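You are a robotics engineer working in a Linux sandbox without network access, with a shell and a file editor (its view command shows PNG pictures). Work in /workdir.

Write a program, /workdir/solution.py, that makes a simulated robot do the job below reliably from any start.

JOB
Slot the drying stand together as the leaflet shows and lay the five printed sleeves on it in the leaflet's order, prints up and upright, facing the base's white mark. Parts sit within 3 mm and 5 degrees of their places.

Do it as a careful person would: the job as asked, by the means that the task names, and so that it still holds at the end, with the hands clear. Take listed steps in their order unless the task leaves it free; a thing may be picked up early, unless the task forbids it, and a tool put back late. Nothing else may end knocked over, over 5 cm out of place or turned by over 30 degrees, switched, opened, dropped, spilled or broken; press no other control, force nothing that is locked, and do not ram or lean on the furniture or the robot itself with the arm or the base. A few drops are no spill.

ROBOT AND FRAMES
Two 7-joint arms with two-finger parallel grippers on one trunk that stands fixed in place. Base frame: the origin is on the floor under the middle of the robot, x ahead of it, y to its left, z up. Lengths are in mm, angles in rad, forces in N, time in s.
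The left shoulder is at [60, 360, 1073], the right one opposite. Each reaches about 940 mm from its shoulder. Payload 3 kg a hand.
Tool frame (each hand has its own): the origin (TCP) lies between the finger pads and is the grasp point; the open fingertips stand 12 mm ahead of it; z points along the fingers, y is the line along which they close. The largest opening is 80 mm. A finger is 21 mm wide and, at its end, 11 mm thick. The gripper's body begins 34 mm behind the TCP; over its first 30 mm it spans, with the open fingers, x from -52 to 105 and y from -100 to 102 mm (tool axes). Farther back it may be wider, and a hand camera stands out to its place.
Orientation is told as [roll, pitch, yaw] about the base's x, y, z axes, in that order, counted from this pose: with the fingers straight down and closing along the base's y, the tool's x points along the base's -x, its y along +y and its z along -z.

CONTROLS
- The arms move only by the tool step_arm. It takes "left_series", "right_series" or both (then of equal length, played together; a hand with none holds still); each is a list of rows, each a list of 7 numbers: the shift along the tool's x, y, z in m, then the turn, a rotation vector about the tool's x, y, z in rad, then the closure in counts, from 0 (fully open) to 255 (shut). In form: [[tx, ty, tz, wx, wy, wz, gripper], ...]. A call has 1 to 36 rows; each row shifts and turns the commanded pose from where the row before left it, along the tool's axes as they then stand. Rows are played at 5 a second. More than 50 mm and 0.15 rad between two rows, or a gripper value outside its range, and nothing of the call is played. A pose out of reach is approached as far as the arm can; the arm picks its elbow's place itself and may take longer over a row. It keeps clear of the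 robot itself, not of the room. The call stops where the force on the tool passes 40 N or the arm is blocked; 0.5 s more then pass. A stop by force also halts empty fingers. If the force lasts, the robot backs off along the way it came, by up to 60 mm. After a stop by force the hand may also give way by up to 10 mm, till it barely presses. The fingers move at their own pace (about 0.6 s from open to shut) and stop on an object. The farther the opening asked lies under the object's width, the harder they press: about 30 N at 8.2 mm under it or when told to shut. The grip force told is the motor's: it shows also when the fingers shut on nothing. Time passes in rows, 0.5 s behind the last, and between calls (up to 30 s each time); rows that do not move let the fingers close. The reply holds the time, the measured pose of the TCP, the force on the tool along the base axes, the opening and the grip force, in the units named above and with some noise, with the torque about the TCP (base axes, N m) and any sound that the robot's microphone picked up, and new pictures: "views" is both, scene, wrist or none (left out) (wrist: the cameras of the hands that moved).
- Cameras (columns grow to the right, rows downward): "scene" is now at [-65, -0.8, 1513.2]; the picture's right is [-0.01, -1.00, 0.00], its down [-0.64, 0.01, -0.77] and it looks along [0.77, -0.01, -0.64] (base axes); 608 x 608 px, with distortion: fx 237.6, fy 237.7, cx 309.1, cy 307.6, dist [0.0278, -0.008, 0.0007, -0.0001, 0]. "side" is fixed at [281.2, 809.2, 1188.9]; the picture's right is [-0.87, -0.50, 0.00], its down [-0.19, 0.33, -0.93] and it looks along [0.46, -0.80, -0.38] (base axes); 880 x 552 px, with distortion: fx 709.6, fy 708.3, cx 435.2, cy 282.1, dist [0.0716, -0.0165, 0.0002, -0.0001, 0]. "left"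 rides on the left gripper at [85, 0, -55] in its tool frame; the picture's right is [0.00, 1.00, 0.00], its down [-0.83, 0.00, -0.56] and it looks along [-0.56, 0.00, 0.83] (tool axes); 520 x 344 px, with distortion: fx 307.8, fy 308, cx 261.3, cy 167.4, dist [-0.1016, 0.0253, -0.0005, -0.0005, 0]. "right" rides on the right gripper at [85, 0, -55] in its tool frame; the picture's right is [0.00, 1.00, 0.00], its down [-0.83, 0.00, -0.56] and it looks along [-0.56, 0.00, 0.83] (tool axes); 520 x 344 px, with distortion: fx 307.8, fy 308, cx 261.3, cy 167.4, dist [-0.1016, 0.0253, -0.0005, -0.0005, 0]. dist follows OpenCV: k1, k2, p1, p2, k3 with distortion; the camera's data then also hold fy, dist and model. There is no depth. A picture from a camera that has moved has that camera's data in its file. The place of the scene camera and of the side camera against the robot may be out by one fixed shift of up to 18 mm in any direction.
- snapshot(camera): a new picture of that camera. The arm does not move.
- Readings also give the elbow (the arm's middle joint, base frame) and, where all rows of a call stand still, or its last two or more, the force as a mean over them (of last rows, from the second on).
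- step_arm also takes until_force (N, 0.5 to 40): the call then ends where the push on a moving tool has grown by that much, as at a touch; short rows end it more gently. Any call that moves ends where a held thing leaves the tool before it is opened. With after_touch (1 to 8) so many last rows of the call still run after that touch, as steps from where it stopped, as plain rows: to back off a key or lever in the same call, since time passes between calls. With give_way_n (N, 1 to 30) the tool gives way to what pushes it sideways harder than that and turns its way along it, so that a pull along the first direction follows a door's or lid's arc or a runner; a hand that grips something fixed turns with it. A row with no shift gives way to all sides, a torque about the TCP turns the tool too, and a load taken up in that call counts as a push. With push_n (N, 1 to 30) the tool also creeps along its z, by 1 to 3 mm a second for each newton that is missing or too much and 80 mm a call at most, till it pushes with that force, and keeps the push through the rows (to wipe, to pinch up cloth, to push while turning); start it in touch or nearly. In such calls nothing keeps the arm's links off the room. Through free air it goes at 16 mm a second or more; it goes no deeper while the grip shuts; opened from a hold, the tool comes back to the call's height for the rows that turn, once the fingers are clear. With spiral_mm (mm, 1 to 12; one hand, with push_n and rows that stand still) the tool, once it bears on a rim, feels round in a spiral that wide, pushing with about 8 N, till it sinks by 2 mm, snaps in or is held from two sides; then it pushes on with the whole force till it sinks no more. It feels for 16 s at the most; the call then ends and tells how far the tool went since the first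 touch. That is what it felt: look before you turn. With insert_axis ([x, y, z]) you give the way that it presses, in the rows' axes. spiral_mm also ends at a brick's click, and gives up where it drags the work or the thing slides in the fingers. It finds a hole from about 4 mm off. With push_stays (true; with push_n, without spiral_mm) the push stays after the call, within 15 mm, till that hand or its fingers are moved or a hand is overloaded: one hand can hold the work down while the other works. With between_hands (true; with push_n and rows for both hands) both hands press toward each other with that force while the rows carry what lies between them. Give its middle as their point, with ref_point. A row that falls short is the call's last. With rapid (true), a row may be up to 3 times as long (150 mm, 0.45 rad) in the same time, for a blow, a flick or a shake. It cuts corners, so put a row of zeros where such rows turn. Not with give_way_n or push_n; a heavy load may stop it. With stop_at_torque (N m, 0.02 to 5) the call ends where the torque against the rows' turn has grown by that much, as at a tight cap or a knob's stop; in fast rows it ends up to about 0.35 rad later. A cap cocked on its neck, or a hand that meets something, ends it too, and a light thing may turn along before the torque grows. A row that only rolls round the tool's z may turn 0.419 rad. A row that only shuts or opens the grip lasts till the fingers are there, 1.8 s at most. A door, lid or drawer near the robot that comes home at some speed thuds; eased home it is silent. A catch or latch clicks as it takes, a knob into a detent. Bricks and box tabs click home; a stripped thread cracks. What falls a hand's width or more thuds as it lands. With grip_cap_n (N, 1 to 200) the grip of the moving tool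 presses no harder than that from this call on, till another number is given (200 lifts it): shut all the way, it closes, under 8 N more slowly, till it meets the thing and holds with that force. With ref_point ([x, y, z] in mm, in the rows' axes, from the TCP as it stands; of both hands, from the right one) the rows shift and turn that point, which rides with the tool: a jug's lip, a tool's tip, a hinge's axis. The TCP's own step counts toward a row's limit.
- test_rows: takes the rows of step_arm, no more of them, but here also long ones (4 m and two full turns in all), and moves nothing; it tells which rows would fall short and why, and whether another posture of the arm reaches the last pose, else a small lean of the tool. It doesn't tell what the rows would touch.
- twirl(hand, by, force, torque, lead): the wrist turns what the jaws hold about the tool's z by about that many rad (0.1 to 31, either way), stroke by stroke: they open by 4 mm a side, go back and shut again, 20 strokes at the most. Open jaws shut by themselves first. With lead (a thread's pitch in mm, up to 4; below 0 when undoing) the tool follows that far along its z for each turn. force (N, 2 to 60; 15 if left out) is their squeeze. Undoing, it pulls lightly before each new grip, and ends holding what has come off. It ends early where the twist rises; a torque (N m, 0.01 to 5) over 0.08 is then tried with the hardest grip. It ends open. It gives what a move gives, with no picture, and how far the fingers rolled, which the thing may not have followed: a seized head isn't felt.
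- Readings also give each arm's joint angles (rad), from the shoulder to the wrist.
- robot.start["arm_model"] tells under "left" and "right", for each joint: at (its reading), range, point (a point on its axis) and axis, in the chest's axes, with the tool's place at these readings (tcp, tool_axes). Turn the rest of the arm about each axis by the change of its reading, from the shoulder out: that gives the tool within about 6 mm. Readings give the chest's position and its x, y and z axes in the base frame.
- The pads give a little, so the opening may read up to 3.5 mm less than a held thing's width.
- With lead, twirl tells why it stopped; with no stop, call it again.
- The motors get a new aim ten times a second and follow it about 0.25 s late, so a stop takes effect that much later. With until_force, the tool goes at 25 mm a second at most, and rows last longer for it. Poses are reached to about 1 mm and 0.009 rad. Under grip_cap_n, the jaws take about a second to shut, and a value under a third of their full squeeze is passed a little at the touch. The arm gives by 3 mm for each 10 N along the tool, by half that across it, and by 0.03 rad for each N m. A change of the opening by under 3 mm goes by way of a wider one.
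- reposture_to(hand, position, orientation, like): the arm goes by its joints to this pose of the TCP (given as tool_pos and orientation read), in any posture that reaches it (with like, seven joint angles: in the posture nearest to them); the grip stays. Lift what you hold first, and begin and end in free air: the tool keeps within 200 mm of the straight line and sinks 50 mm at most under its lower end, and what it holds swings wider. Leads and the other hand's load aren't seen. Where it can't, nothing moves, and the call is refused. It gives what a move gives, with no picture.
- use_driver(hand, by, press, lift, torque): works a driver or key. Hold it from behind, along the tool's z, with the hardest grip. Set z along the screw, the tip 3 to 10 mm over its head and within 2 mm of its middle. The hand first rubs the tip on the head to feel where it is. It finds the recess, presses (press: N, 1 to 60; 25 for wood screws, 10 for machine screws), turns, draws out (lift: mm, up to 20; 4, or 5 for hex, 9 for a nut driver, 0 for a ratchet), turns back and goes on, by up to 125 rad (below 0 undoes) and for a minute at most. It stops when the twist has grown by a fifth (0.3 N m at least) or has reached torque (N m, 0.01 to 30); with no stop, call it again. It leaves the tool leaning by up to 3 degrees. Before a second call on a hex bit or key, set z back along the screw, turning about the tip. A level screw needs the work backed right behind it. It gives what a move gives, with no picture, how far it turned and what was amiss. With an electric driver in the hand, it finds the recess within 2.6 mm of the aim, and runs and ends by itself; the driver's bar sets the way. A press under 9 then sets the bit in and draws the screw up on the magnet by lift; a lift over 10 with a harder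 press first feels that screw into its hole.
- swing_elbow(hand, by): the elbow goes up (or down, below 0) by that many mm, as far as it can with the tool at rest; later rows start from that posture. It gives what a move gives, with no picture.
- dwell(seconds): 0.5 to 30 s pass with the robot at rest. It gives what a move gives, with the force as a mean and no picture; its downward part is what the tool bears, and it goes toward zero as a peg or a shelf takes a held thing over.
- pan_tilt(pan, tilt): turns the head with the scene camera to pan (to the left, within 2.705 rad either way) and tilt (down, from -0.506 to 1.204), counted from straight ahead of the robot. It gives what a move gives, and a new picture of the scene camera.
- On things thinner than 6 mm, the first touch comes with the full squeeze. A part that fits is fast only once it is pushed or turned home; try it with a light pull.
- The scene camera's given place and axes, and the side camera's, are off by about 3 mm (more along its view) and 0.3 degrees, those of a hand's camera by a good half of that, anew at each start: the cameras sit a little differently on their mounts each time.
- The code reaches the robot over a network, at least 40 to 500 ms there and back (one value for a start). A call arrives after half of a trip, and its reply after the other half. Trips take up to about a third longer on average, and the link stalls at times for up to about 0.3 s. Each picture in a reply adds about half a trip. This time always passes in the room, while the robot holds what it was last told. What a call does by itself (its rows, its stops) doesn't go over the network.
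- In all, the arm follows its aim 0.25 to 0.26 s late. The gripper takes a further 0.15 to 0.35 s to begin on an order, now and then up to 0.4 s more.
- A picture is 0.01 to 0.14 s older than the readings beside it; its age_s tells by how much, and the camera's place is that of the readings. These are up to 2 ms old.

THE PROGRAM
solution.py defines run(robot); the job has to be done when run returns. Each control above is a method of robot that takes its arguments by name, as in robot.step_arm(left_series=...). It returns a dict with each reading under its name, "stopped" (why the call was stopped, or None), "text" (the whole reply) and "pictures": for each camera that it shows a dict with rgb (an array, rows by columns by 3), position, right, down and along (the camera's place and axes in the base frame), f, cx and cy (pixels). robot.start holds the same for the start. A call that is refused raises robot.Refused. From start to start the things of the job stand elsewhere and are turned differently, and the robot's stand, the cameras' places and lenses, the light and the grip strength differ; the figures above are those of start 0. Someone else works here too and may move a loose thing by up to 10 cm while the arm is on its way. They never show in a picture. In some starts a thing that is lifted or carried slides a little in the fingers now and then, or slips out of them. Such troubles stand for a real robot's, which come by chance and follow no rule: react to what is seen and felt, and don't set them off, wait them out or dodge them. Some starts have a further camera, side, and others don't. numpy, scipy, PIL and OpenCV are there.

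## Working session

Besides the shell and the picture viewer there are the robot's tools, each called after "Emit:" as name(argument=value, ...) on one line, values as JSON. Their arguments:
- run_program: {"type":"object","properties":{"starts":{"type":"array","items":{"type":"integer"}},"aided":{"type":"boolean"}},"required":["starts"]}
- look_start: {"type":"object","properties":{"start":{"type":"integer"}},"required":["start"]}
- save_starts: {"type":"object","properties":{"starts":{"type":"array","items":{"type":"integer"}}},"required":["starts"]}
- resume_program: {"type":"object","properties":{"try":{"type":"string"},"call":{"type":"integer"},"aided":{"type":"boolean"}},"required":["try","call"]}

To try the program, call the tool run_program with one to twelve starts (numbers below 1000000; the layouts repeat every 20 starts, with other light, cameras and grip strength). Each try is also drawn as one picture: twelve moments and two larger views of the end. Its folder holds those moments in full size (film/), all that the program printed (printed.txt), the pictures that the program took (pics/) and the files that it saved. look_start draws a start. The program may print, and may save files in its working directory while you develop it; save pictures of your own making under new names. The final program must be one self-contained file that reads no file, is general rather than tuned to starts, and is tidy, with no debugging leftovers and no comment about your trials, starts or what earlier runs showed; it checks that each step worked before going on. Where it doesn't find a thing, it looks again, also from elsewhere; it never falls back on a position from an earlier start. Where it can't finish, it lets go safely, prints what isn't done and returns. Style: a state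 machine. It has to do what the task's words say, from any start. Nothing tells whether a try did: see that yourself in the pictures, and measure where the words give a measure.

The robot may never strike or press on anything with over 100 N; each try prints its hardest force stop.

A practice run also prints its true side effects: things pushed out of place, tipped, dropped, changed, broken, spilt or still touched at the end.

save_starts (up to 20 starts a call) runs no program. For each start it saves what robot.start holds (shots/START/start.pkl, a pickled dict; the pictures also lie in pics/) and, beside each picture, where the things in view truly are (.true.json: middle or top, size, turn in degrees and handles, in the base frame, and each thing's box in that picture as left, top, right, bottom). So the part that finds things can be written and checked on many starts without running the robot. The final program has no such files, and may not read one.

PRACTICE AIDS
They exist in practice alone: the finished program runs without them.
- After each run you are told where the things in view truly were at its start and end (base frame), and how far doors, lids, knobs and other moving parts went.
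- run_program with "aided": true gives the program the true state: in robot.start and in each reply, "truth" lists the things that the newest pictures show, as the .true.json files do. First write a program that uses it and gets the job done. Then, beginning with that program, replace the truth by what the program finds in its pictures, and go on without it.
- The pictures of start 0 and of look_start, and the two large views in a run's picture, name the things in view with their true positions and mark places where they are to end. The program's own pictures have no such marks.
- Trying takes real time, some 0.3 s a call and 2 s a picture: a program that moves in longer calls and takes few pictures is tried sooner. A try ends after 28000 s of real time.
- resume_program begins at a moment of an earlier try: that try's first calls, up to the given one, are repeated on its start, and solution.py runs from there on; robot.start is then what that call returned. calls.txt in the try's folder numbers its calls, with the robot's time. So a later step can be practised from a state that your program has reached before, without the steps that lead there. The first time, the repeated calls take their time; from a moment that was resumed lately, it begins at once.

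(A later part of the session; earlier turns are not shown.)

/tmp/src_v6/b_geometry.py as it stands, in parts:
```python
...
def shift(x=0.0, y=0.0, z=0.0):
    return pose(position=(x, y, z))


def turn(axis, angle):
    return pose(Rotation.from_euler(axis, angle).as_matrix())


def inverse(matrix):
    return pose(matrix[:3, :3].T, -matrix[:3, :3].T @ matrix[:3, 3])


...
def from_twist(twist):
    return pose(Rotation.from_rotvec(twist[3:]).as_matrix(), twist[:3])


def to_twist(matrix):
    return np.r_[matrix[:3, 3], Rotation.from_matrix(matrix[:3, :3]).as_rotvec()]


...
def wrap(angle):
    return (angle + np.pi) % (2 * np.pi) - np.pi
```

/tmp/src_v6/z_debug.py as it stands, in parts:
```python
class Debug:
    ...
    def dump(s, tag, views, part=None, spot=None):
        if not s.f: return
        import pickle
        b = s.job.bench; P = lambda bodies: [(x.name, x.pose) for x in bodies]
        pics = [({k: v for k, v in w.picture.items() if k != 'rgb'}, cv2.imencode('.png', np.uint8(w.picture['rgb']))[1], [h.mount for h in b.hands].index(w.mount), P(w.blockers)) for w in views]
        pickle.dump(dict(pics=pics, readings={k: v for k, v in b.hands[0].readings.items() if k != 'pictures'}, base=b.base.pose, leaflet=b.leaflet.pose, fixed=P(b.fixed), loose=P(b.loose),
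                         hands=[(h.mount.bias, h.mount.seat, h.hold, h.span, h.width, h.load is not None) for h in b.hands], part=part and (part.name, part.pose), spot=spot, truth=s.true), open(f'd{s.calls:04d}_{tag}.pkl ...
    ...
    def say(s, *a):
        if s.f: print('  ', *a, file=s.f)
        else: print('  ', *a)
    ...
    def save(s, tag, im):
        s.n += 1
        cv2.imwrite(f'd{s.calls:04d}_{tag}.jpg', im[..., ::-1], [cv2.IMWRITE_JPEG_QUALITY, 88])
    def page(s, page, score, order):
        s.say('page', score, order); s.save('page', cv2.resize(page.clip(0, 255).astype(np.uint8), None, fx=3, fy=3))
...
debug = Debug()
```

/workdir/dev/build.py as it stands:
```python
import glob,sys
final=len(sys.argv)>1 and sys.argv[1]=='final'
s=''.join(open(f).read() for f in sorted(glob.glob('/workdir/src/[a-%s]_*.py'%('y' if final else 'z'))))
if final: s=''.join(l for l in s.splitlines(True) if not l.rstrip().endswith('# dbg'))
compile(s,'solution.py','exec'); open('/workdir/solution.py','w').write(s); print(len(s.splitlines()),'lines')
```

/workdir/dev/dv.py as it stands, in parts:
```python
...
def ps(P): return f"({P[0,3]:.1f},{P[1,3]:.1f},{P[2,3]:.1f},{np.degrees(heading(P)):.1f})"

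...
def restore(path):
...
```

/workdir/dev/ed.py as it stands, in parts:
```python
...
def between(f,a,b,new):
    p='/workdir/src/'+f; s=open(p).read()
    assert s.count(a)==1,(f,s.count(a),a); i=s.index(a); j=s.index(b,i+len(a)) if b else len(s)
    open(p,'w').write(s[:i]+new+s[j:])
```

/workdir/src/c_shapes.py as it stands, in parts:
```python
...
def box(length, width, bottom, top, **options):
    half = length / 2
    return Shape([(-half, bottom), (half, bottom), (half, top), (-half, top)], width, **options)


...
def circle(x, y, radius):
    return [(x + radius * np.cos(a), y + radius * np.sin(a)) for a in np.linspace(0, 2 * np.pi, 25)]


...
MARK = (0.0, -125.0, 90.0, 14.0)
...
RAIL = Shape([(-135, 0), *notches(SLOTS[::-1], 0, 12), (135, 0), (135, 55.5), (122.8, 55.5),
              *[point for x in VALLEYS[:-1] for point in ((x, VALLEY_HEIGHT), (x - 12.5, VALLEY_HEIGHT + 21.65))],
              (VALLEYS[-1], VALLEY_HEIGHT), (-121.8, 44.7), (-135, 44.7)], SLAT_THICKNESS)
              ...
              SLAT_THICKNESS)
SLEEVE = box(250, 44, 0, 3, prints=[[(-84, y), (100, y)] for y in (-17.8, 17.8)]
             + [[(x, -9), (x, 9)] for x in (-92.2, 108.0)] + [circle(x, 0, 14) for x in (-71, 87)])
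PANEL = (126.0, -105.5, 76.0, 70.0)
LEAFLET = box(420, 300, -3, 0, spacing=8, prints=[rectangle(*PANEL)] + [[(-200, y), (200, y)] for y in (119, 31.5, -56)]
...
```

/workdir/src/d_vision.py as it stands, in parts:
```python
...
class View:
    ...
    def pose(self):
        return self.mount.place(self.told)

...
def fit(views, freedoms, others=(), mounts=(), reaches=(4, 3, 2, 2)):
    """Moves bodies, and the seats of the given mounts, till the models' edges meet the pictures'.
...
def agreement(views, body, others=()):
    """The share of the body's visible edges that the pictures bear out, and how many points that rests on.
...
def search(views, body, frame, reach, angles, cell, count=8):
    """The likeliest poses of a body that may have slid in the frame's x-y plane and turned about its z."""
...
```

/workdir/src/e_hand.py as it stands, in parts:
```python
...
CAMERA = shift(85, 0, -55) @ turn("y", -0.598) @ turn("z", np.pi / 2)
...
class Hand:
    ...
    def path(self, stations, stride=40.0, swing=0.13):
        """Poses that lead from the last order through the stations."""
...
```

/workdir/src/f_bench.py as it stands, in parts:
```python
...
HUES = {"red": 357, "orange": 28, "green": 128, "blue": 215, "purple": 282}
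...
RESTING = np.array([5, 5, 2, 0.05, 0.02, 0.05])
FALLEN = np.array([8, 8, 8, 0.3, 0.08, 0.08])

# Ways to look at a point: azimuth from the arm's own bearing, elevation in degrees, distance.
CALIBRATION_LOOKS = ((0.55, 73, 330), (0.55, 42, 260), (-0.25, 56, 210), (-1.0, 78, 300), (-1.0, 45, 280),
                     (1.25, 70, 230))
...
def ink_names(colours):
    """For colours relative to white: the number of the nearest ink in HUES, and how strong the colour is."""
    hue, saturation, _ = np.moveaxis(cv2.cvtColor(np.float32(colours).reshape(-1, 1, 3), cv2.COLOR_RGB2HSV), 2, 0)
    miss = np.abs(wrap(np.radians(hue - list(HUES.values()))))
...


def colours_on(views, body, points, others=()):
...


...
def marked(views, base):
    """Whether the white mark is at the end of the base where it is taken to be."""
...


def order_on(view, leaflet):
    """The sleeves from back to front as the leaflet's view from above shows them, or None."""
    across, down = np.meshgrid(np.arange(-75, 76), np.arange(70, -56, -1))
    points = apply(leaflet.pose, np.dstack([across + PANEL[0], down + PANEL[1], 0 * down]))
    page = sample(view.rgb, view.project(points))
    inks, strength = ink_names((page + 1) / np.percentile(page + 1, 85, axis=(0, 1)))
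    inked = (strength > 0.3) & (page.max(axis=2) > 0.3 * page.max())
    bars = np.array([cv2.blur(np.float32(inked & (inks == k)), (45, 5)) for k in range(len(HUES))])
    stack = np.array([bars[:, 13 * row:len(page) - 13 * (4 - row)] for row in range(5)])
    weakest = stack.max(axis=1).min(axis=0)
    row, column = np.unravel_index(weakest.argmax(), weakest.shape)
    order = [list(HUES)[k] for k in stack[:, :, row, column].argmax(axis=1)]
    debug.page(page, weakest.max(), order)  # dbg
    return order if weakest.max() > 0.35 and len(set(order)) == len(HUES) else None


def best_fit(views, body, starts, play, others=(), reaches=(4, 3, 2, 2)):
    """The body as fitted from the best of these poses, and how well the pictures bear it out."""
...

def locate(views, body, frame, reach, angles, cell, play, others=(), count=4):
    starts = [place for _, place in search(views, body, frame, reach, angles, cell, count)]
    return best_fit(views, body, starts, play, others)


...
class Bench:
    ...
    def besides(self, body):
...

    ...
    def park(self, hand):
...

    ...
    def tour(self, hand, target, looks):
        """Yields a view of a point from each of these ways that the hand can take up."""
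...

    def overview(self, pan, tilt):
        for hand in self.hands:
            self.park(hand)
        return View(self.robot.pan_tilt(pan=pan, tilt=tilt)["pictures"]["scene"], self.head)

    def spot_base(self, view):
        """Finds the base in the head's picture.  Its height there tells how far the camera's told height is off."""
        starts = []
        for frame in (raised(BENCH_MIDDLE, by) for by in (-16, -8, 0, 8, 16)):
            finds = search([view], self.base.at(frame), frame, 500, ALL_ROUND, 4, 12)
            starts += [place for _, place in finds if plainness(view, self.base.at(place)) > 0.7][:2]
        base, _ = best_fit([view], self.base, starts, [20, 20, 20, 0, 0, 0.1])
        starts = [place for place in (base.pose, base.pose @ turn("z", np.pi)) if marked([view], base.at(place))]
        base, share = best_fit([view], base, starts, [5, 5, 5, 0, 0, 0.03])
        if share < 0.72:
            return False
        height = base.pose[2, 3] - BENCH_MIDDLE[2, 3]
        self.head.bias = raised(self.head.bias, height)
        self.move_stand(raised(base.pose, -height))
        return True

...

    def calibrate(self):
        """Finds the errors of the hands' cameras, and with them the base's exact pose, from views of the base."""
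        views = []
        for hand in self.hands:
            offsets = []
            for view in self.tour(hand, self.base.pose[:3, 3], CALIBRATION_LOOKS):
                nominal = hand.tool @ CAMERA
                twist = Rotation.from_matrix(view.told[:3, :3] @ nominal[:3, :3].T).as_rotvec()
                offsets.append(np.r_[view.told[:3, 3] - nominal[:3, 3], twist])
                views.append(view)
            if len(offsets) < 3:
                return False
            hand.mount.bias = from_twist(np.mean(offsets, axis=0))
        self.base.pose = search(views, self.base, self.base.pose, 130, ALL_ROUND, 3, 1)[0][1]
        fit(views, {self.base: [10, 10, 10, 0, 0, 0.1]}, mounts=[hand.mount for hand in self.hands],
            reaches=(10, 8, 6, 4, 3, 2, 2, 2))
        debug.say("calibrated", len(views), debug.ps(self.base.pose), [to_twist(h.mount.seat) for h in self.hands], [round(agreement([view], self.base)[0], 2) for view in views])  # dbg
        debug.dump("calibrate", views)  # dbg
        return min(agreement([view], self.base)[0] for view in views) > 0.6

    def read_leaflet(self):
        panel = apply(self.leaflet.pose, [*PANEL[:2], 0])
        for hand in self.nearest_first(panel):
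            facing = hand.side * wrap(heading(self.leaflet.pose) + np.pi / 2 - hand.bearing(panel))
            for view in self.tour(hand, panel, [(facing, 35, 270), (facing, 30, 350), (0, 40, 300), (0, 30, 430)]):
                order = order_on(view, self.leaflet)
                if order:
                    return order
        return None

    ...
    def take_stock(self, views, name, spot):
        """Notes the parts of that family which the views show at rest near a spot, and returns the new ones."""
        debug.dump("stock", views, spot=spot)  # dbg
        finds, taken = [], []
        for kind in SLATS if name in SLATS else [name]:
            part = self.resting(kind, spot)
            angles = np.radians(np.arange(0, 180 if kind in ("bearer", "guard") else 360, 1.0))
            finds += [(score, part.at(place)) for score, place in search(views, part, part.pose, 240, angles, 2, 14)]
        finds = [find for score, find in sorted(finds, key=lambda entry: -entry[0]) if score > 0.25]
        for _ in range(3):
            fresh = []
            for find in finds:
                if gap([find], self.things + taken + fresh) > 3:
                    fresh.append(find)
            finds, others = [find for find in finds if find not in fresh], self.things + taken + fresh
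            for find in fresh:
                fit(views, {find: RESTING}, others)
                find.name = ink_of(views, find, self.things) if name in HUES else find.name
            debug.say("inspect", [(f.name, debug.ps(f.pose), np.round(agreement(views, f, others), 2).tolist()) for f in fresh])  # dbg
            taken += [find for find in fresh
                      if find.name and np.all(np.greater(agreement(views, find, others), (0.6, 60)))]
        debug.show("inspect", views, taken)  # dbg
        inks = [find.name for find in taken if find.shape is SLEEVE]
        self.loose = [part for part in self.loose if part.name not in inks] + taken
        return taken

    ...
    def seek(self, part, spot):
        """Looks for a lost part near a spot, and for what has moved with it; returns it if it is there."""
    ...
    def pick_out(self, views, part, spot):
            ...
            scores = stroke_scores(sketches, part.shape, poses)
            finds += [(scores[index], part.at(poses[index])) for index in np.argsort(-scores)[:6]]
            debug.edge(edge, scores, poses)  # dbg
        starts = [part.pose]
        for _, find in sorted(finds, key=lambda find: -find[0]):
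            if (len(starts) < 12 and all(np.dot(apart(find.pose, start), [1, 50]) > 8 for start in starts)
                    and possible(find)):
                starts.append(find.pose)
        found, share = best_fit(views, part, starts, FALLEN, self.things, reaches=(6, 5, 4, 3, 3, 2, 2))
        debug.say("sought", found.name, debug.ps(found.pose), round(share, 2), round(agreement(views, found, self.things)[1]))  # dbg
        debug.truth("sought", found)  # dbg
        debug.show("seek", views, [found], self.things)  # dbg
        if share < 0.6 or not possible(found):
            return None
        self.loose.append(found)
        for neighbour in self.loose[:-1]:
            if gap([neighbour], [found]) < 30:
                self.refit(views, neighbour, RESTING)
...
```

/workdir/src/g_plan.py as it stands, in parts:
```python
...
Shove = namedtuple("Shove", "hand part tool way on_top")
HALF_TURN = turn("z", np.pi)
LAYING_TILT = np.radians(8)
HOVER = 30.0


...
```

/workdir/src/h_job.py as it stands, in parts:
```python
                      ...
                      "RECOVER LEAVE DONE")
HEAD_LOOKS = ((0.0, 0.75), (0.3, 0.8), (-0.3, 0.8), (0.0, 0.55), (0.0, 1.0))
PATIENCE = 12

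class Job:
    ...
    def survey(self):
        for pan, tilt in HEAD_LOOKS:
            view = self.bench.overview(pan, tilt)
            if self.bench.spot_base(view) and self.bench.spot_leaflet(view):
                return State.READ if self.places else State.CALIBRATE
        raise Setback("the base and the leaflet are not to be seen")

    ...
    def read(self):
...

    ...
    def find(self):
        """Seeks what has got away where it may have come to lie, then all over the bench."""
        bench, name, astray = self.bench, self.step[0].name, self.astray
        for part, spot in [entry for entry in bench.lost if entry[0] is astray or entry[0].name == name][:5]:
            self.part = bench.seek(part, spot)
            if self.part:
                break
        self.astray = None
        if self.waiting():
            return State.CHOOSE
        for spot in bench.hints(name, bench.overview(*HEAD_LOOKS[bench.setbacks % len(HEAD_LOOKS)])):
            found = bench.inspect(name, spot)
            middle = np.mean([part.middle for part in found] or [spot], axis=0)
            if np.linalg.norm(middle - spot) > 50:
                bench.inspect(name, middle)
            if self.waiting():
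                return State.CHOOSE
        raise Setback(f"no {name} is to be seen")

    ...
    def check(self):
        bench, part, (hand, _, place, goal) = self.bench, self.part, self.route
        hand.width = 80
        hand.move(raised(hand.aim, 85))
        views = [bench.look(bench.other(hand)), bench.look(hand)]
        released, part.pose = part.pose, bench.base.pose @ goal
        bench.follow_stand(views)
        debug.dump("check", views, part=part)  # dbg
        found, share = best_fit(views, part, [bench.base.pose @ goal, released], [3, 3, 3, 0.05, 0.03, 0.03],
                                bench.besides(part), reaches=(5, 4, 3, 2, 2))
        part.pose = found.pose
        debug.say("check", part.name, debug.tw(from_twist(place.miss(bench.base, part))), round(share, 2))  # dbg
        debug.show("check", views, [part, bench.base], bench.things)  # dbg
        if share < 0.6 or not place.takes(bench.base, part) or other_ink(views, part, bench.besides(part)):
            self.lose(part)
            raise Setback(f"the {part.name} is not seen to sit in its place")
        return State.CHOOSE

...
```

```bash
cd /workdir && cat /tmp/s0.txt /tmp/s1.txt | python3 -c "
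import sys,json,numpy as np
R=[json.loads(l) for l in sys.stdin]; R=[r for r in R if 20<r['s']<800]
print(np.sort([r['ls'][0] for r in R])[:10], np.sort([r['ls'][1] for r in R]))"
cat > /tmp/e4.py <<'E'
import sys; sys.path.insert(0,'dev'); from ed import *
between('f_bench.py','    def calibrate(self):','    def read_leaflet(self):','''    def calibrate(self):
        """Finds the errors of the hands' cameras, and with them the base's exact pose, from views of the base."""
        views, rough = [], self.base.pose
        for hand in self.hands:
            offsets = []
            for view in self.tour(hand, rough[:3, 3], CALIBRATION_LOOKS):
                nominal = hand.tool @ CAMERA
                twist = Rotation.from_matrix(view.told[:3, :3] @ nominal[:3, :3].T).as_rotvec()
                offsets.append(np.r_[view.told[:3, 3] - nominal[:3, 3], twist])
                views.append(view)
            if len(offsets) < 3:
                return False
            hand.mount.bias, hand.mount.seat = from_twist(np.mean(offsets, axis=0)), np.eye(4)
        self.base.pose = search(views, self.base, rough, 130, np.radians(np.arange(-45, 45, 1.5)), 3, 1)[0][1]
        fit(views, {self.base: [10, 10, 10, 0, 0, 0.1]}, mounts=[hand.mount for hand in self.hands],
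            reaches=(10, 8, 6, 4, 3, 2, 2, 2))
        debug.say("calibrated", len(views), debug.ps(self.base.pose), [to_twist(h.mount.seat) for h in self.hands], [round(agreement([view], self.base)[0], 2) for view in views])  # dbg
        debug.dump("calibrate", views)  # dbg
        if min(agreement([view], self.base)[0] for view in views) < 0.6 or not marked(views, self.base):
            return False
        # The head saw everything off by as much as it saw the base, unless that has been moved meanwhile.
        error = rough[:3, 3] - self.base.pose[:3, 3]
        if np.linalg.norm(error) < 20:
            self.head.bias, self.leaflet.pose = shift(*error) @ self.head.bias, shift(*-error) @ self.leaflet.pose
        return True

''')
sub('h_job.py','''        for pan, tilt in HEAD_LOOKS:
            view = self.bench.overview(pan, tilt)
''','''        for attempt in range(len(HEAD_LOOKS)):
            view = self.bench.overview(attempt)
''','''bench.overview(*HEAD_LOOKS[bench.setbacks % len(HEAD_LOOKS)])''','bench.overview()',
'''HEAD_LOOKS = ((0.0, 0.75), (0.3, 0.8), (-0.3, 0.8), (0.0, 0.55), (0.0, 1.0))
''','')
sub('f_bench.py','''    def overview(self, pan, tilt):
        for hand in self.hands:
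            self.park(hand)
''','''    def overview(self, attempt=0):
        for hand in self.hands:
            self.park(hand)
        pan, tilt = HEAD_LOOKS[(self.setbacks + attempt) % len(HEAD_LOOKS)]
''','''# Ways to look at a point:''','''# Ways to look over the bench: the head's pan and tilt.
HEAD_LOOKS = ((0.0, 0.75), (0.3, 0.8), (-0.3, 0.8), (0.0, 0.55), (0.0, 1.0))
# Ways for a hand to look at a point:''')
E
python3 /tmp/e4.py; grep -n "Ways for a hand" src/f_bench.py; cat > /tmp/mk.py <<'E'
exec(open('/workdir/dev/dv.py').read())
out=[]
for f in sorted(glob.glob('/workdir/runs/02[5-7]_*/d00[3-5]?_calibrate.pkl')):
    if '151' in f: continue
    b,views,_,D=restore(f)
    fr,ba=(colours_on(views,b.base,[(x,y,0) for x in range(-30,31,10)]) for y in(MARK[1],-MARK[1]))
    out.append(round(float(np.median(fr)/np.median(ba)),1))
print(out)
E
python3 /tmp/mk.py
```

```text
[0.66 0.7  0.72 0.73 0.73 0.73 0.74 0.74 0.74 0.75] [0.38 0.39 0.4  0.41 0.41 0.41 0.41 0.41 0.41 0.41 0.42 0.43 0.43 0.44
 0.44 0.44 0.44 0.45 0.45 0.45 0.45 0.46 0.46 0.46 0.46 0.46 0.47 0.48
 0.49 0.49 0.49 0.49 0.5  0.5  0.5  0.5  0.5  0.51 0.51 0.51 0.51 0.51
 0.51 0.52 0.52 0.52 0.52 0.53 0.53 0.53 0.53 0.53 0.54 0.54 0.54 0.55
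 0.55 0.59 0.65 0.72]
16:# Ways for a hand to look at a point: azimuth from the arm's own bearing, elevation in degrees, distance.
[2.2, 2.0, 1.9, 2.0, 2.3, 3.1, 2.3, 2.1, 1.9, 2.4, 2.1, 2.1, 2.3, 2.0, 1.9, 1.9, 1.9, 2.1, 2.3, 2.1, 1.9, 1.9, 3.1, 2.1, 2.2]
```

```bash
cd /workdir && cat > dev/audit.py <<'E'
import glob,re,sys,numpy as np
np.set_printoptions(suppress=True,linewidth=200)
V={}
def add(k,v,f): V.setdefault(k,[]).append((v,f.split('/')[1]))
for f in sorted(glob.glob(sys.argv[1]+'/log.txt')):
    for l in open(f):
        l=l.strip()
        if m:=re.match(r'page ([\d.]+)',l): add('page',float(m[1]),f)
        if m:=re.match(r'refit (\w+) \[.*\] ([\d.]+)',l): add('refit '+('slat' if m[1] in('bearer','rail','guard') else 'sleeve'),float(m[2]),f)
        if m:=re.match(r'held (\w+) moved \[.*?\] ([\d.]+)',l): add('held '+(m[1] if m[1] in('bearer','rail','guard') else 'sleeve'),float(m[2]),f)
        if m:=re.match(r'(check|review) (\w+) \[(.*?)\|(.*?)\] ([\d.]+)',l):
            k=m[1]+' '+(m[2] if m[2] in('bearer','rail','guard') else 'sleeve'); add(k,float(m[5]),f); add(k+' -mm',-np.linalg.norm([float(x) for x in m[3].split()]),f)
        if m:=re.match(r'stand \(.*\) ([\d.]+)',l): add('stand',float(m[1]),f)
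        if m:=re.match(r'sought (\w+) \(.*\) ([\d.]+)',l): add('sought',float(m[2]),f)
for k,v in sorted(V.items()):
    v.sort(); x=np.array([a for a,_ in v]); print(f'{k:20s} n={len(x):4d}',np.percentile(x,[1,5,50]).round(2),[(round(float(a),2),b[2:].replace('_start',':')) for a,b in v[:4]])
E
python3 dev/audit.py 'runs/02[3467]_*'
cat > dev/t_flip.py <<'E'
exec(open('/workdir/dev/dv.py').read())
debug.say=lambda *a:None; debug.show=lambda *a:None; debug.dump=lambda *a,**k:None
k,n=int(sys.argv[1]),int(sys.argv[2])
for d in sorted(glob.glob('/workdir/runs/02[467]_*'))[k::n]:
  for f in sorted(glob.glob(d+'/*_stock.pkl'))[:4]:
    b,views,_,D=restore(f)
    if b.loose: continue
    name='blue' if len(b.fixed)>=7 else 'bearer'; spot=D['spot']; out=[]
    taken=b.take_stock(views,name,spot)
    for p in taken:
        if p.shape in(RAIL,SLEEVE):
            sc={}
            for s_,pl in search(views,p,p.pose@shift(*p.shape.middle*[1,1,0]),20,np.radians([-1,0,1]),2,1): sc['r']=s_
            for s_,pl in search(views,p,p.pose@shift(*p.shape.middle*[1,1,0]),20,np.radians([179,180,181]),2,1): sc['f']=s_; fl=pl
            q,sh=best_fit(views,p,[fl,p.pose@HALF_TURN],RESTING,b.besides(p))
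            out.append(f"{p.name[:3]} {sc['r']:.2f}/{sc['f']:.2f} {agreement(views,p,b.things)[0]:.2f}/{sh:.2f}")
    print(d[-12:],len(taken),' | '.join(out),flush=True)
E
(OMP_NUM_THREADS=1 python3 dev/t_flip.py 0 2 > /tmp/s0.txt 2>&1 & OMP_NUM_THREADS=1 python3 dev/t_flip.py 1 2 > /tmp/s1.txt 2>&1; wait); cat /tmp/s0.txt /tmp/s1.txt | sort | awk 'NR%3==0' | head -24; cat /tmp/s0.txt /tmp/s1.txt | python3 -c "
import sys,re,numpy as np
for kind in('rai','(?:blu|red|pur|gre|ora)'):
    sys.stdin.seek(0) if False else None
    T=open('/tmp/s0.txt').read()+open('/tmp/s1.txt').read()
    a=np.array(re.findall(kind+r' ([\d.]+)/([\d.]+) ([\d.]+)/([\d.]+)',T),float)
    print(kind,len(a),'search ratio',np.percentile(a[:,1]/a[:,0],[50,95,100]).round(2),'agree',np.percentile(a[:,2],[0,5,50]).round(2),'flipped',np.percentile(a[:,3],[50,95,100]).round(2),'diff min',(a[:,2]-a[:,3]).min().round(2))
"
```

```text
check bearer         n= 120 [0.82 0.83 0.88] [(0.82, '3:115'), (0.82, '7:152'), (0.82, '7:155'), (0.83, '3:100')]
check bearer -mm     n= 120 [-1.13 -1.06 -0.6 ] [(-1.15, '3:110'), (-1.13, '6:142'), (-1.13, '3:113'), (-1.12, '7:158')]
check guard          n=  79 [0.83 0.84 0.91] [(0.82, '7:152'), (0.83, '6:150'), (0.84, '4:130'), (0.84, '4:140')]
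check guard -mm      n=  79 [-1.22 -0.98 -0.53] [(-1.42, '3:115'), (-1.17, '7:157'), (-1.02, '6:148'), (-0.99, '4:100')]
check rail           n=  80 [0.81 0.82 0.86] [(0.8, '4:121'), (0.81, '4:121'), (0.81, '7:156'), (0.82, '3:115')]
check rail -mm       n=  80 [-1.18 -0.98 -0.6 ] [(-1.18, '4:100'), (-1.18, '3:115'), (-1.17, '4:130'), (-1.15, '7:157')]
check sleeve         n= 187 [0.83 0.89 0.94] [(0.82, '7:157'), (0.83, '7:157'), (0.83, '7:157'), (0.87, '4:120')]
check sleeve -mm     n= 187 [-2.04 -1.56 -0.84] [(-2.05, '4:121'), (-2.05, '6:141'), (-2.04, '7:157'), (-1.84, '3:115')]
held bearer          n= 127 [0.73 0.75 0.83] [(0.72, '7:152'), (0.73, '3:114'), (0.73, '4:138'), (0.73, '7:160')]
held guard           n=  84 [0.78 0.82 0.88] [(0.76, '4:130'), (0.79, '7:153'), (0.81, '4:130'), (0.82, '3:110')]
held rail            n=  83 [0.75 0.82 0.86] [(0.75, '3:113'), (0.75, '7:158'), (0.78, '7:154'), (0.82, '3:114')]
held sleeve          n= 189 [0.83 0.86 0.92] [(0.69, '4:140'), (0.81, '3:113'), (0.83, '3:113'), (0.83, '7:156')]
page                 n=  41 [0.35 0.4  0.49] [(0.35, '6:143'), (0.36, '6:143'), (0.4, '7:154'), (0.4, '3:114')]
refit slat           n= 299 [0.73 0.77 0.87] [(0.15, '3:112'), (0.62, '3:113'), (0.71, '3:115'), (0.73, '7:155')]
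refit sleeve         n= 203 [0.95 0.96 0.97] [(0.93, '3:111'), (0.93, '7:156'), (0.95, '3:115'), (0.95, '3:116')]
review bearer        n=  27 [0.33 0.4  0.51] [(0.31, '3:114'), (0.4, '3:114'), (0.4, '3:115'), (0.4, '3:118')]
review bearer -mm    n=  27 [-1.44 -1.4  -0.38] [(-1.45, '3:111'), (-1.42, '3:117'), (-1.36, '3:113'), (-1.29, '3:119')]
review guard         n=  72 [0.76 0.79 0.88] [(0.74, '7:157'), (0.77, '6:141'), (0.79, '3:115'), (0.79, '3:116')]
review guard -mm     n=  72 [-1.45 -1.16 -0.58] [(-1.58, '3:115'), (-1.4, '3:115'), (-1.26, '3:113'), (-1.16, '7:157')]
review rail          n=  16 [0.68 0.7  0.83] [(0.68, '3:115'), (0.71, '3:113'), (0.76, '3:114'), (0.76, '3:115')]
review rail -mm      n=  16 [-1.29 -1.2  -0.53] [(-1.31, '3:115'), (-1.16, '3:117'), (-0.92, '3:111'), (-0.86, '3:113')]
review sleeve        n= 180 [0.89 0.91 0.96] [(0.88, '6:141'), (0.89, '3:114'), (0.89, '3:115'), (0.89, '7:154')]
review sleeve -mm    n= 180 [-1.88 -1.54 -0.87] [(-2.03, '6:141'), (-1.91, '6:143'), (-1.87, '7:157'), (-1.74, '3:113')]
sought               n=  45 [0.64 0.7  0.87] [(0.6, '3:118'), (0.69, '3:118'), (0.7, '3:118'), (0.71, '3:118')]
stand                n=1047 [0.7  0.75 0.85] [(0.58, '3:118'), (0.6, '3:118'), (0.65, '4:130'), (0.67, '4:138')]
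024_start112 5 red 0.97/0.84 0.99/0.77 | blu 0.95/0.81 1.00/0.78 | ora 0.95/0.83 0.98/0.78 | gre 0.95/0.80 1.00/0.79 | pur 0.84/0.72 0.97/0.77
024_start120 7 rai 0.73/0.32 0.87/0.30 | rai 0.55/0.30 0.89/0.29
024_start122 5 red 0.96/0.84 0.99/0.78 | blu 0.96/0.82 1.00/0.78 | ora 0.95/0.83 0.98/0.79 | gre 0.95/0.81 1.00/0.79 | pur 0.78/0.69 0.97/0.78
024_start123 7 rai 0.55/0.31 0.88/0.29 | rai 0.62/0.32 0.85/0.37
024_start130 7 rai 0.41/0.28 0.83/0.41 | rai 0.33/0.23 0.85/0.42
024_start132 6 rai 0.37/0.26 0.79/0.42 | rai 0.35/0.24 0.84/0.38
024_start140 5 red 0.96/0.83 0.99/0.78 | blu 0.97/0.83 1.00/0.78 | ora 0.96/0.83 0.99/0.80 | gre 0.93/0.79 1.00/0.79 | pur 0.92/0.79 0.97/0.78
026_start141 7 rai 0.57/0.32 0.79/0.29 | rai 0.66/0.29 0.84/0.28
026_start143 5 blu 0.97/0.83 0.99/0.78 | red 0.97/0.83 0.97/0.79 | ora 0.95/0.81 0.97/0.78 | gre 0.90/0.75 0.96/0.75 | pur 0.90/0.75 0.96/0.77
026_start144 7 rai 0.72/0.30 0.88/0.33 | rai 0.67/0.30 0.87/0.27
026_start146 5 red 0.96/0.83 0.99/0.79 | blu 0.97/0.83 1.00/0.79 | ora 0.96/0.83 0.98/0.79 | gre 0.95/0.80 1.00/0.79 | pur 0.92/0.79 0.97/0.78
026_start147 7 rai 0.55/0.29 0.90/0.32 | rai 0.71/0.29 0.91/0.32
026_start149 5 blu 0.97/0.83 0.99/0.80 | red 0.97/0.83 0.98/0.78 | ora 0.96/0.82 0.98/0.79 | gre 0.92/0.76 0.98/0.79 | pur 0.92/0.79 0.97/0.77
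026_start150 5 red 0.98/0.85 0.99/0.78 | gre 0.97/0.83 1.00/0.79 | blu 0.96/0.82 1.00/0.79 | ora 0.97/0.85 0.98/0.79 | pur 0.73/0.65 0.98/0.81
027_start153 5 blu 0.96/0.83 0.99/0.80 | red 0.97/0.84 0.97/0.78 | gre 0.96/0.82 0.99/0.80 | ora 0.95/0.82 0.98/0.80 | pur 0.88/0.75 0.96/0.74
027_start154 7 rai 0.70/0.32 0.88/0.30 | rai 0.67/0.30 0.87/0.30
027_start156 5 red 0.97/0.82 0.99/0.78 | ora 0.97/0.81 0.98/0.79 | blu 0.93/0.77 0.96/0.76 | gre 0.93/0.76 0.97/0.75 | pur 0.76/0.66 0.97/0.77
027_start157 7 rai 0.54/0.32 0.87/0.43 | rai 0.58/0.31 0.82/0.32
027_start159 5 red 0.97/0.82 0.99/0.78 | ora 0.96/0.82 0.98/0.82 | gre 0.94/0.79 0.98/0.77 | blu 0.94/0.79 0.97/0.76 | pur 0.84/0.76 0.97/0.78
027_start160 7 rai 0.70/0.29 0.91/0.30 | rai 0.66/0.32 0.89/0.33
rai 58 search ratio [0.53 0.68 0.7 ] agree [0.79 0.82 0.88] flipped [0.32 0.44 0.49] diff min 0.37
(?:blu|red|pur|gre|ora) 145 search ratio [0.86 0.88 0.9 ] agree [0.94 0.96 0.98] flipped [0.78 0.81 0.85] diff min 0.13
```

```bash
cd /workdir && python3 - <<'E'
from PIL import Image
import glob
fs=sorted(glob.glob('runs/026_start143/*_page.jpg'))+sorted(glob.glob('runs/027_start154/*_page.jpg'))+sorted(glob.glob('runs/027_start160/*_page.jpg'))
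ims=[Image.open(f) for f in fs]; M=Image.new('RGB',(ims[0].width*2,ims[0].height*2))
for i,m in enumerate(ims[:4]): M.paste(m,(i%2*m.width,i//2*m.height))
M.save('dev/m.png')
E
cat > /tmp/hue.py <<'E'
exec(open('/workdir/dev/dv.py').read())
H={}
for f in sorted(glob.glob('/workdir/runs/02[3-7]_*/*_review.pkl')):
    b,views,_,D=restore(f)
    for p in b.fixed:
        if p.shape is SLEEVE:
          for v in views:
            rim=colours_on([v],p,[(x,y,3) for x in(-116,-105,-98,114,119) for y in(-14,0,14)],b.besides(p)); field=colours_on([v],p,[(x,y,3) for x in range(-85,101,5) for y in(-15,15)],b.besides(p))
            if len(rim)<3 or len(field)<10: continue
            hsv=cv2.cvtColor(np.float32(np.median(field,0)/np.median(rim,0)).reshape(1,1,3),cv2.COLOR_RGB2HSV)[0,0]
            H.setdefault(p.name,[]).append((np.degrees(wrap(np.radians(hsv[0]-HUES[p.name]))),hsv[1]))
for k,v in H.items(): v=np.array(v); print(k,len(v),np.percentile(v[:,0],[0,5,50,95,100]).round(),np.percentile(v[:,1],[0,5,50]).round(2))
E
python3 /tmp/hue.py
```

```text
blue 132 [-1.  1.  3.  7.  9.] [0.34 0.44 0.59]
red 132 [-1.  1.  3.  7.  9.] [0.43 0.47 0.71]
purple 132 [-7. -5. -2.  2.  6.] [0.34 0.41 0.52]
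green 132 [-7. -6. -4. -2. -0.] [0.38 0.46 0.58]
orange 132 [-7. -5. -3. -1. -0.] [0.45 0.56 0.82]
```

View /workdir/dev/m.png

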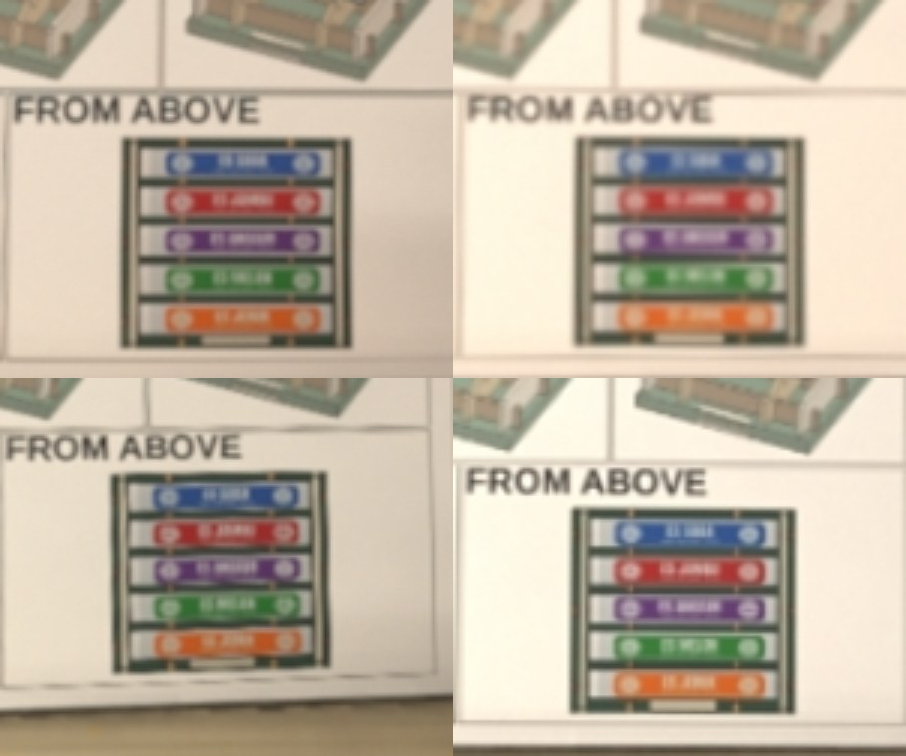

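```bash
cd /workdir && cat > /tmp/pg.py <<'E'
exec(open('/workdir/dev/dv.py').read())
pages=[cv2.resize(np.float32(Image.open(f)),None,fx=1/3,fy=1/3,interpolation=cv2.INTER_AREA) for f in sorted(glob.glob('/workdir/runs/0*/*_page.jpg'))]
def rd(page,st,win,dark):
    inks,strength=ink_names((page+1)/np.percentile(page+1,85,axis=(0,1)))
    inked=(strength>st)&(page.max(axis=2)>dark*page.max())
    bars=np.array([cv2.blur(np.float32(inked&(inks==k)),win) for k in range(5)])
    stack=np.array([bars[:,13*r:len(page)-13*(4-r)] for r in range(5)])
    w=stack.max(axis=1).min(axis=0); r,c=np.unravel_index(w.argmax(),w.shape)
    s=np.sort(stack[:,:,r,c],axis=1)
    return w.max(),[list(HUES)[k] for k in stack[:,:,r,c].argmax(axis=1)]==['blue','red','purple','green','orange'],(s[:,-2]/s[:,-1]).max()
for st,win,dark in itertools.product((0.3,0.22,0.15),((45,5),(45,9)),(0.3,0.25)):
    R=np.array([rd(p,st,win,dark) for p in pages]); print(st,win,dark,len(R),np.percentile(R[:,0],[0,5,50]).round(2),int(R[:,1].sum()),R[:,2].max().round(2))
E
python3 /tmp/pg.py
```

```text
0.3 (45, 5) 0.3 124 [0.1  0.24 0.4 ] 124 0.01
0.3 (45, 5) 0.25 124 [0.1  0.24 0.4 ] 124 0.01
0.3 (45, 9) 0.3 124 [0.11 0.14 0.28] 123 0.58
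0.3 (45, 9) 0.25 124 [0.11 0.14 0.28] 123 0.58
0.22 (45, 5) 0.3 124 [0.25 0.55 0.71] 124 0.05
0.22 (45, 5) 0.25 124 [0.25 0.55 0.71] 124 0.05
0.22 (45, 9) 0.3 124 [0.31 0.39 0.55] 122 0.65
0.22 (45, 9) 0.25 124 [0.31 0.39 0.55] 122 0.65
0.15 (45, 5) 0.3 124 [0.53 0.86 0.94] 124 0.01
0.15 (45, 5) 0.25 124 [0.53 0.86 0.94] 124 0.01
0.15 (45, 9) 0.3 124 [0.46 0.73 0.9 ] 123 0.48
0.15 (45, 9) 0.25 124 [0.46 0.73 0.9 ] 123 0.46
```

```bash
cd /workdir && cat > /tmp/e5.py <<'E'
import sys; sys.path.insert(0,'dev'); from ed import *
sub('f_bench.py','inked = (strength > 0.3) &','inked = (strength > 0.15) &','weakest.max() > 0.35','weakest.max() > 0.4',
'''def locate(views,''','''def either_way(part):
    """A part's pose and, where its ends differ, the poses turned end for end that look much the same."""
    pivots = {RAIL: [0], SLEEVE: [0, PRINT_MIDDLE]}.get(part.shape, [])
    return [part.pose] + [part.pose @ shift(2 * x) @ HALF_TURN for x in pivots]


def locate(views,''',
'''                fit(views, {find: RESTING}, others)
''','''                rest = [other for other in others if other is not find]
                find.pose = best_fit(views, find, either_way(find), RESTING, rest)[0].pose
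''',
'''        found, share = best_fit(views, part, starts, FALLEN, self.things, reaches=(6, 5, 4, 3, 3, 2, 2))
''','''        found, _ = best_fit(views, part, starts, FALLEN, self.things, reaches=(6, 5, 4, 3, 3, 2, 2))
        found, share = best_fit(views, part, either_way(found), FALLEN, self.things)
''',
'base.pose @ turn("z", np.pi)) if marked','base.pose @ HALF_TURN) if marked')
sub('g_plan.py','HALF_TURN = turn("z", np.pi)\n','')
sub('b_geometry.py','''def inverse(matrix):''','''HALF_TURN = turn("z", np.pi)


def inverse(matrix):''')
sub('c_shapes.py','''SLEEVE = box(250, 44, 0, 3, prints=[[(-84, y), (100, y)] for y in (-17.8, 17.8)]
             + [[(x, -9), (x, 9)] for x in (-92.2, 108.0)] + [circle(x, 0, 14) for x in (-71, 87)])
''','''PRINT_MIDDLE = 8.0
SLEEVE = box(250, 44, 0, 3, prints=[np.add(line, (PRINT_MIDDLE, 0)) for side in (-1, 1) for line in (
    [(-92, 17.8 * side), (92, 17.8 * side)], [(100.1 * side, -9), (100.1 * side, 9)], circle(79 * side, 0, 14))])
''')
sub('h_job.py','''        released, part.pose = part.pose, bench.base.pose @ goal
''','''        released, part.pose = either_way(part), bench.base.pose @ goal
''','''[bench.base.pose @ goal, released], [3''','''[bench.base.pose @ goal, *released], [3''')
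E
python3 /tmp/e5.py && python3 dev/build.py && cat > /tmp/ck.py <<'E'
exec(open('/workdir/dev/dv.py').read())
debug.say=lambda *a:None
R=[]
for f in sorted(glob.glob('/workdir/runs/027_*/*_check.pkl'))[::2]:
    b,views,p,D=restore(f)
    if p.shape not in(RAIL,SLEEVE): continue
    R.append((p.shape is SLEEVE,[round(float(best_fit(views,p,[q],[3,3,3,.05,.03,.03],b.besides(p),reaches=(5,4,3,2,2))[1]),2) for q in either_way(p)]))
for k in(0,1):
    a=np.array([r for s,r in R if s==k]); print(k,len(a),a.min(0),a.max(0),(a[:,0]-a[:,1:].max(1)).min())
E
python3 /tmp/ck.py
```

```text
2107 lines
0 9 [0.8  0.43] [0.89 0.54] 0.27
1 18 [0.83 0.55 0.79] [0.96 0.7  0.91] 0.030000000000000027
```

```bash
cd /workdir && cat > /tmp/ck.py <<'E'
exec(open('/workdir/dev/dv.py').read())
debug.say=lambda *a:None
R=[]
for f in sorted(glob.glob('/workdir/runs/02[467]_*/*_review.pkl')):
    b,views,p,D=restore(f)
    for p in b.fixed[7::2]:
        R.append([round(float(best_fit(views,p,[q],FALLEN,b.besides(p))[1]),2) for q in either_way(p)])
a=np.array(R); print(len(a),a.min(0),a.max(0),np.sort(a[:,0]-a[:,1:].max(1))[:8])
E
python3 /tmp/ck.py
```

```text
84 [0.87 0.6  0.74] [0.99 0.71 0.9 ] [0.03 0.07 0.08 0.08 0.09 0.09 0.09 0.09]
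```

```bash
cd /workdir && cat > /tmp/e6.py <<'E'
import sys; sys.path.insert(0,'dev'); from ed import *
sub('h_job.py','''        released, part.pose = either_way(part), bench.base.pose @ goal
''','''        starts = [bench.base.pose @ goal, part.pose, part.pose @ HALF_TURN]
        part.pose = starts[0]
''','''        found, share = best_fit(views, part, [bench.base.pose @ goal, *released], [3, 3, 3, 0.05, 0.03, 0.03],
                                bench.besides(part), reaches=(5, 4, 3, 2, 2))
''','''        found, share = best_fit(views, part, starts, [3, 3, 3, 0.05, 0.03, 0.03], bench.besides(part),
                                reaches=(5, 4, 3, 2, 2))
''')
E
python3 /tmp/e6.py && python3 dev/build.py
```

```text
2108 lines
```

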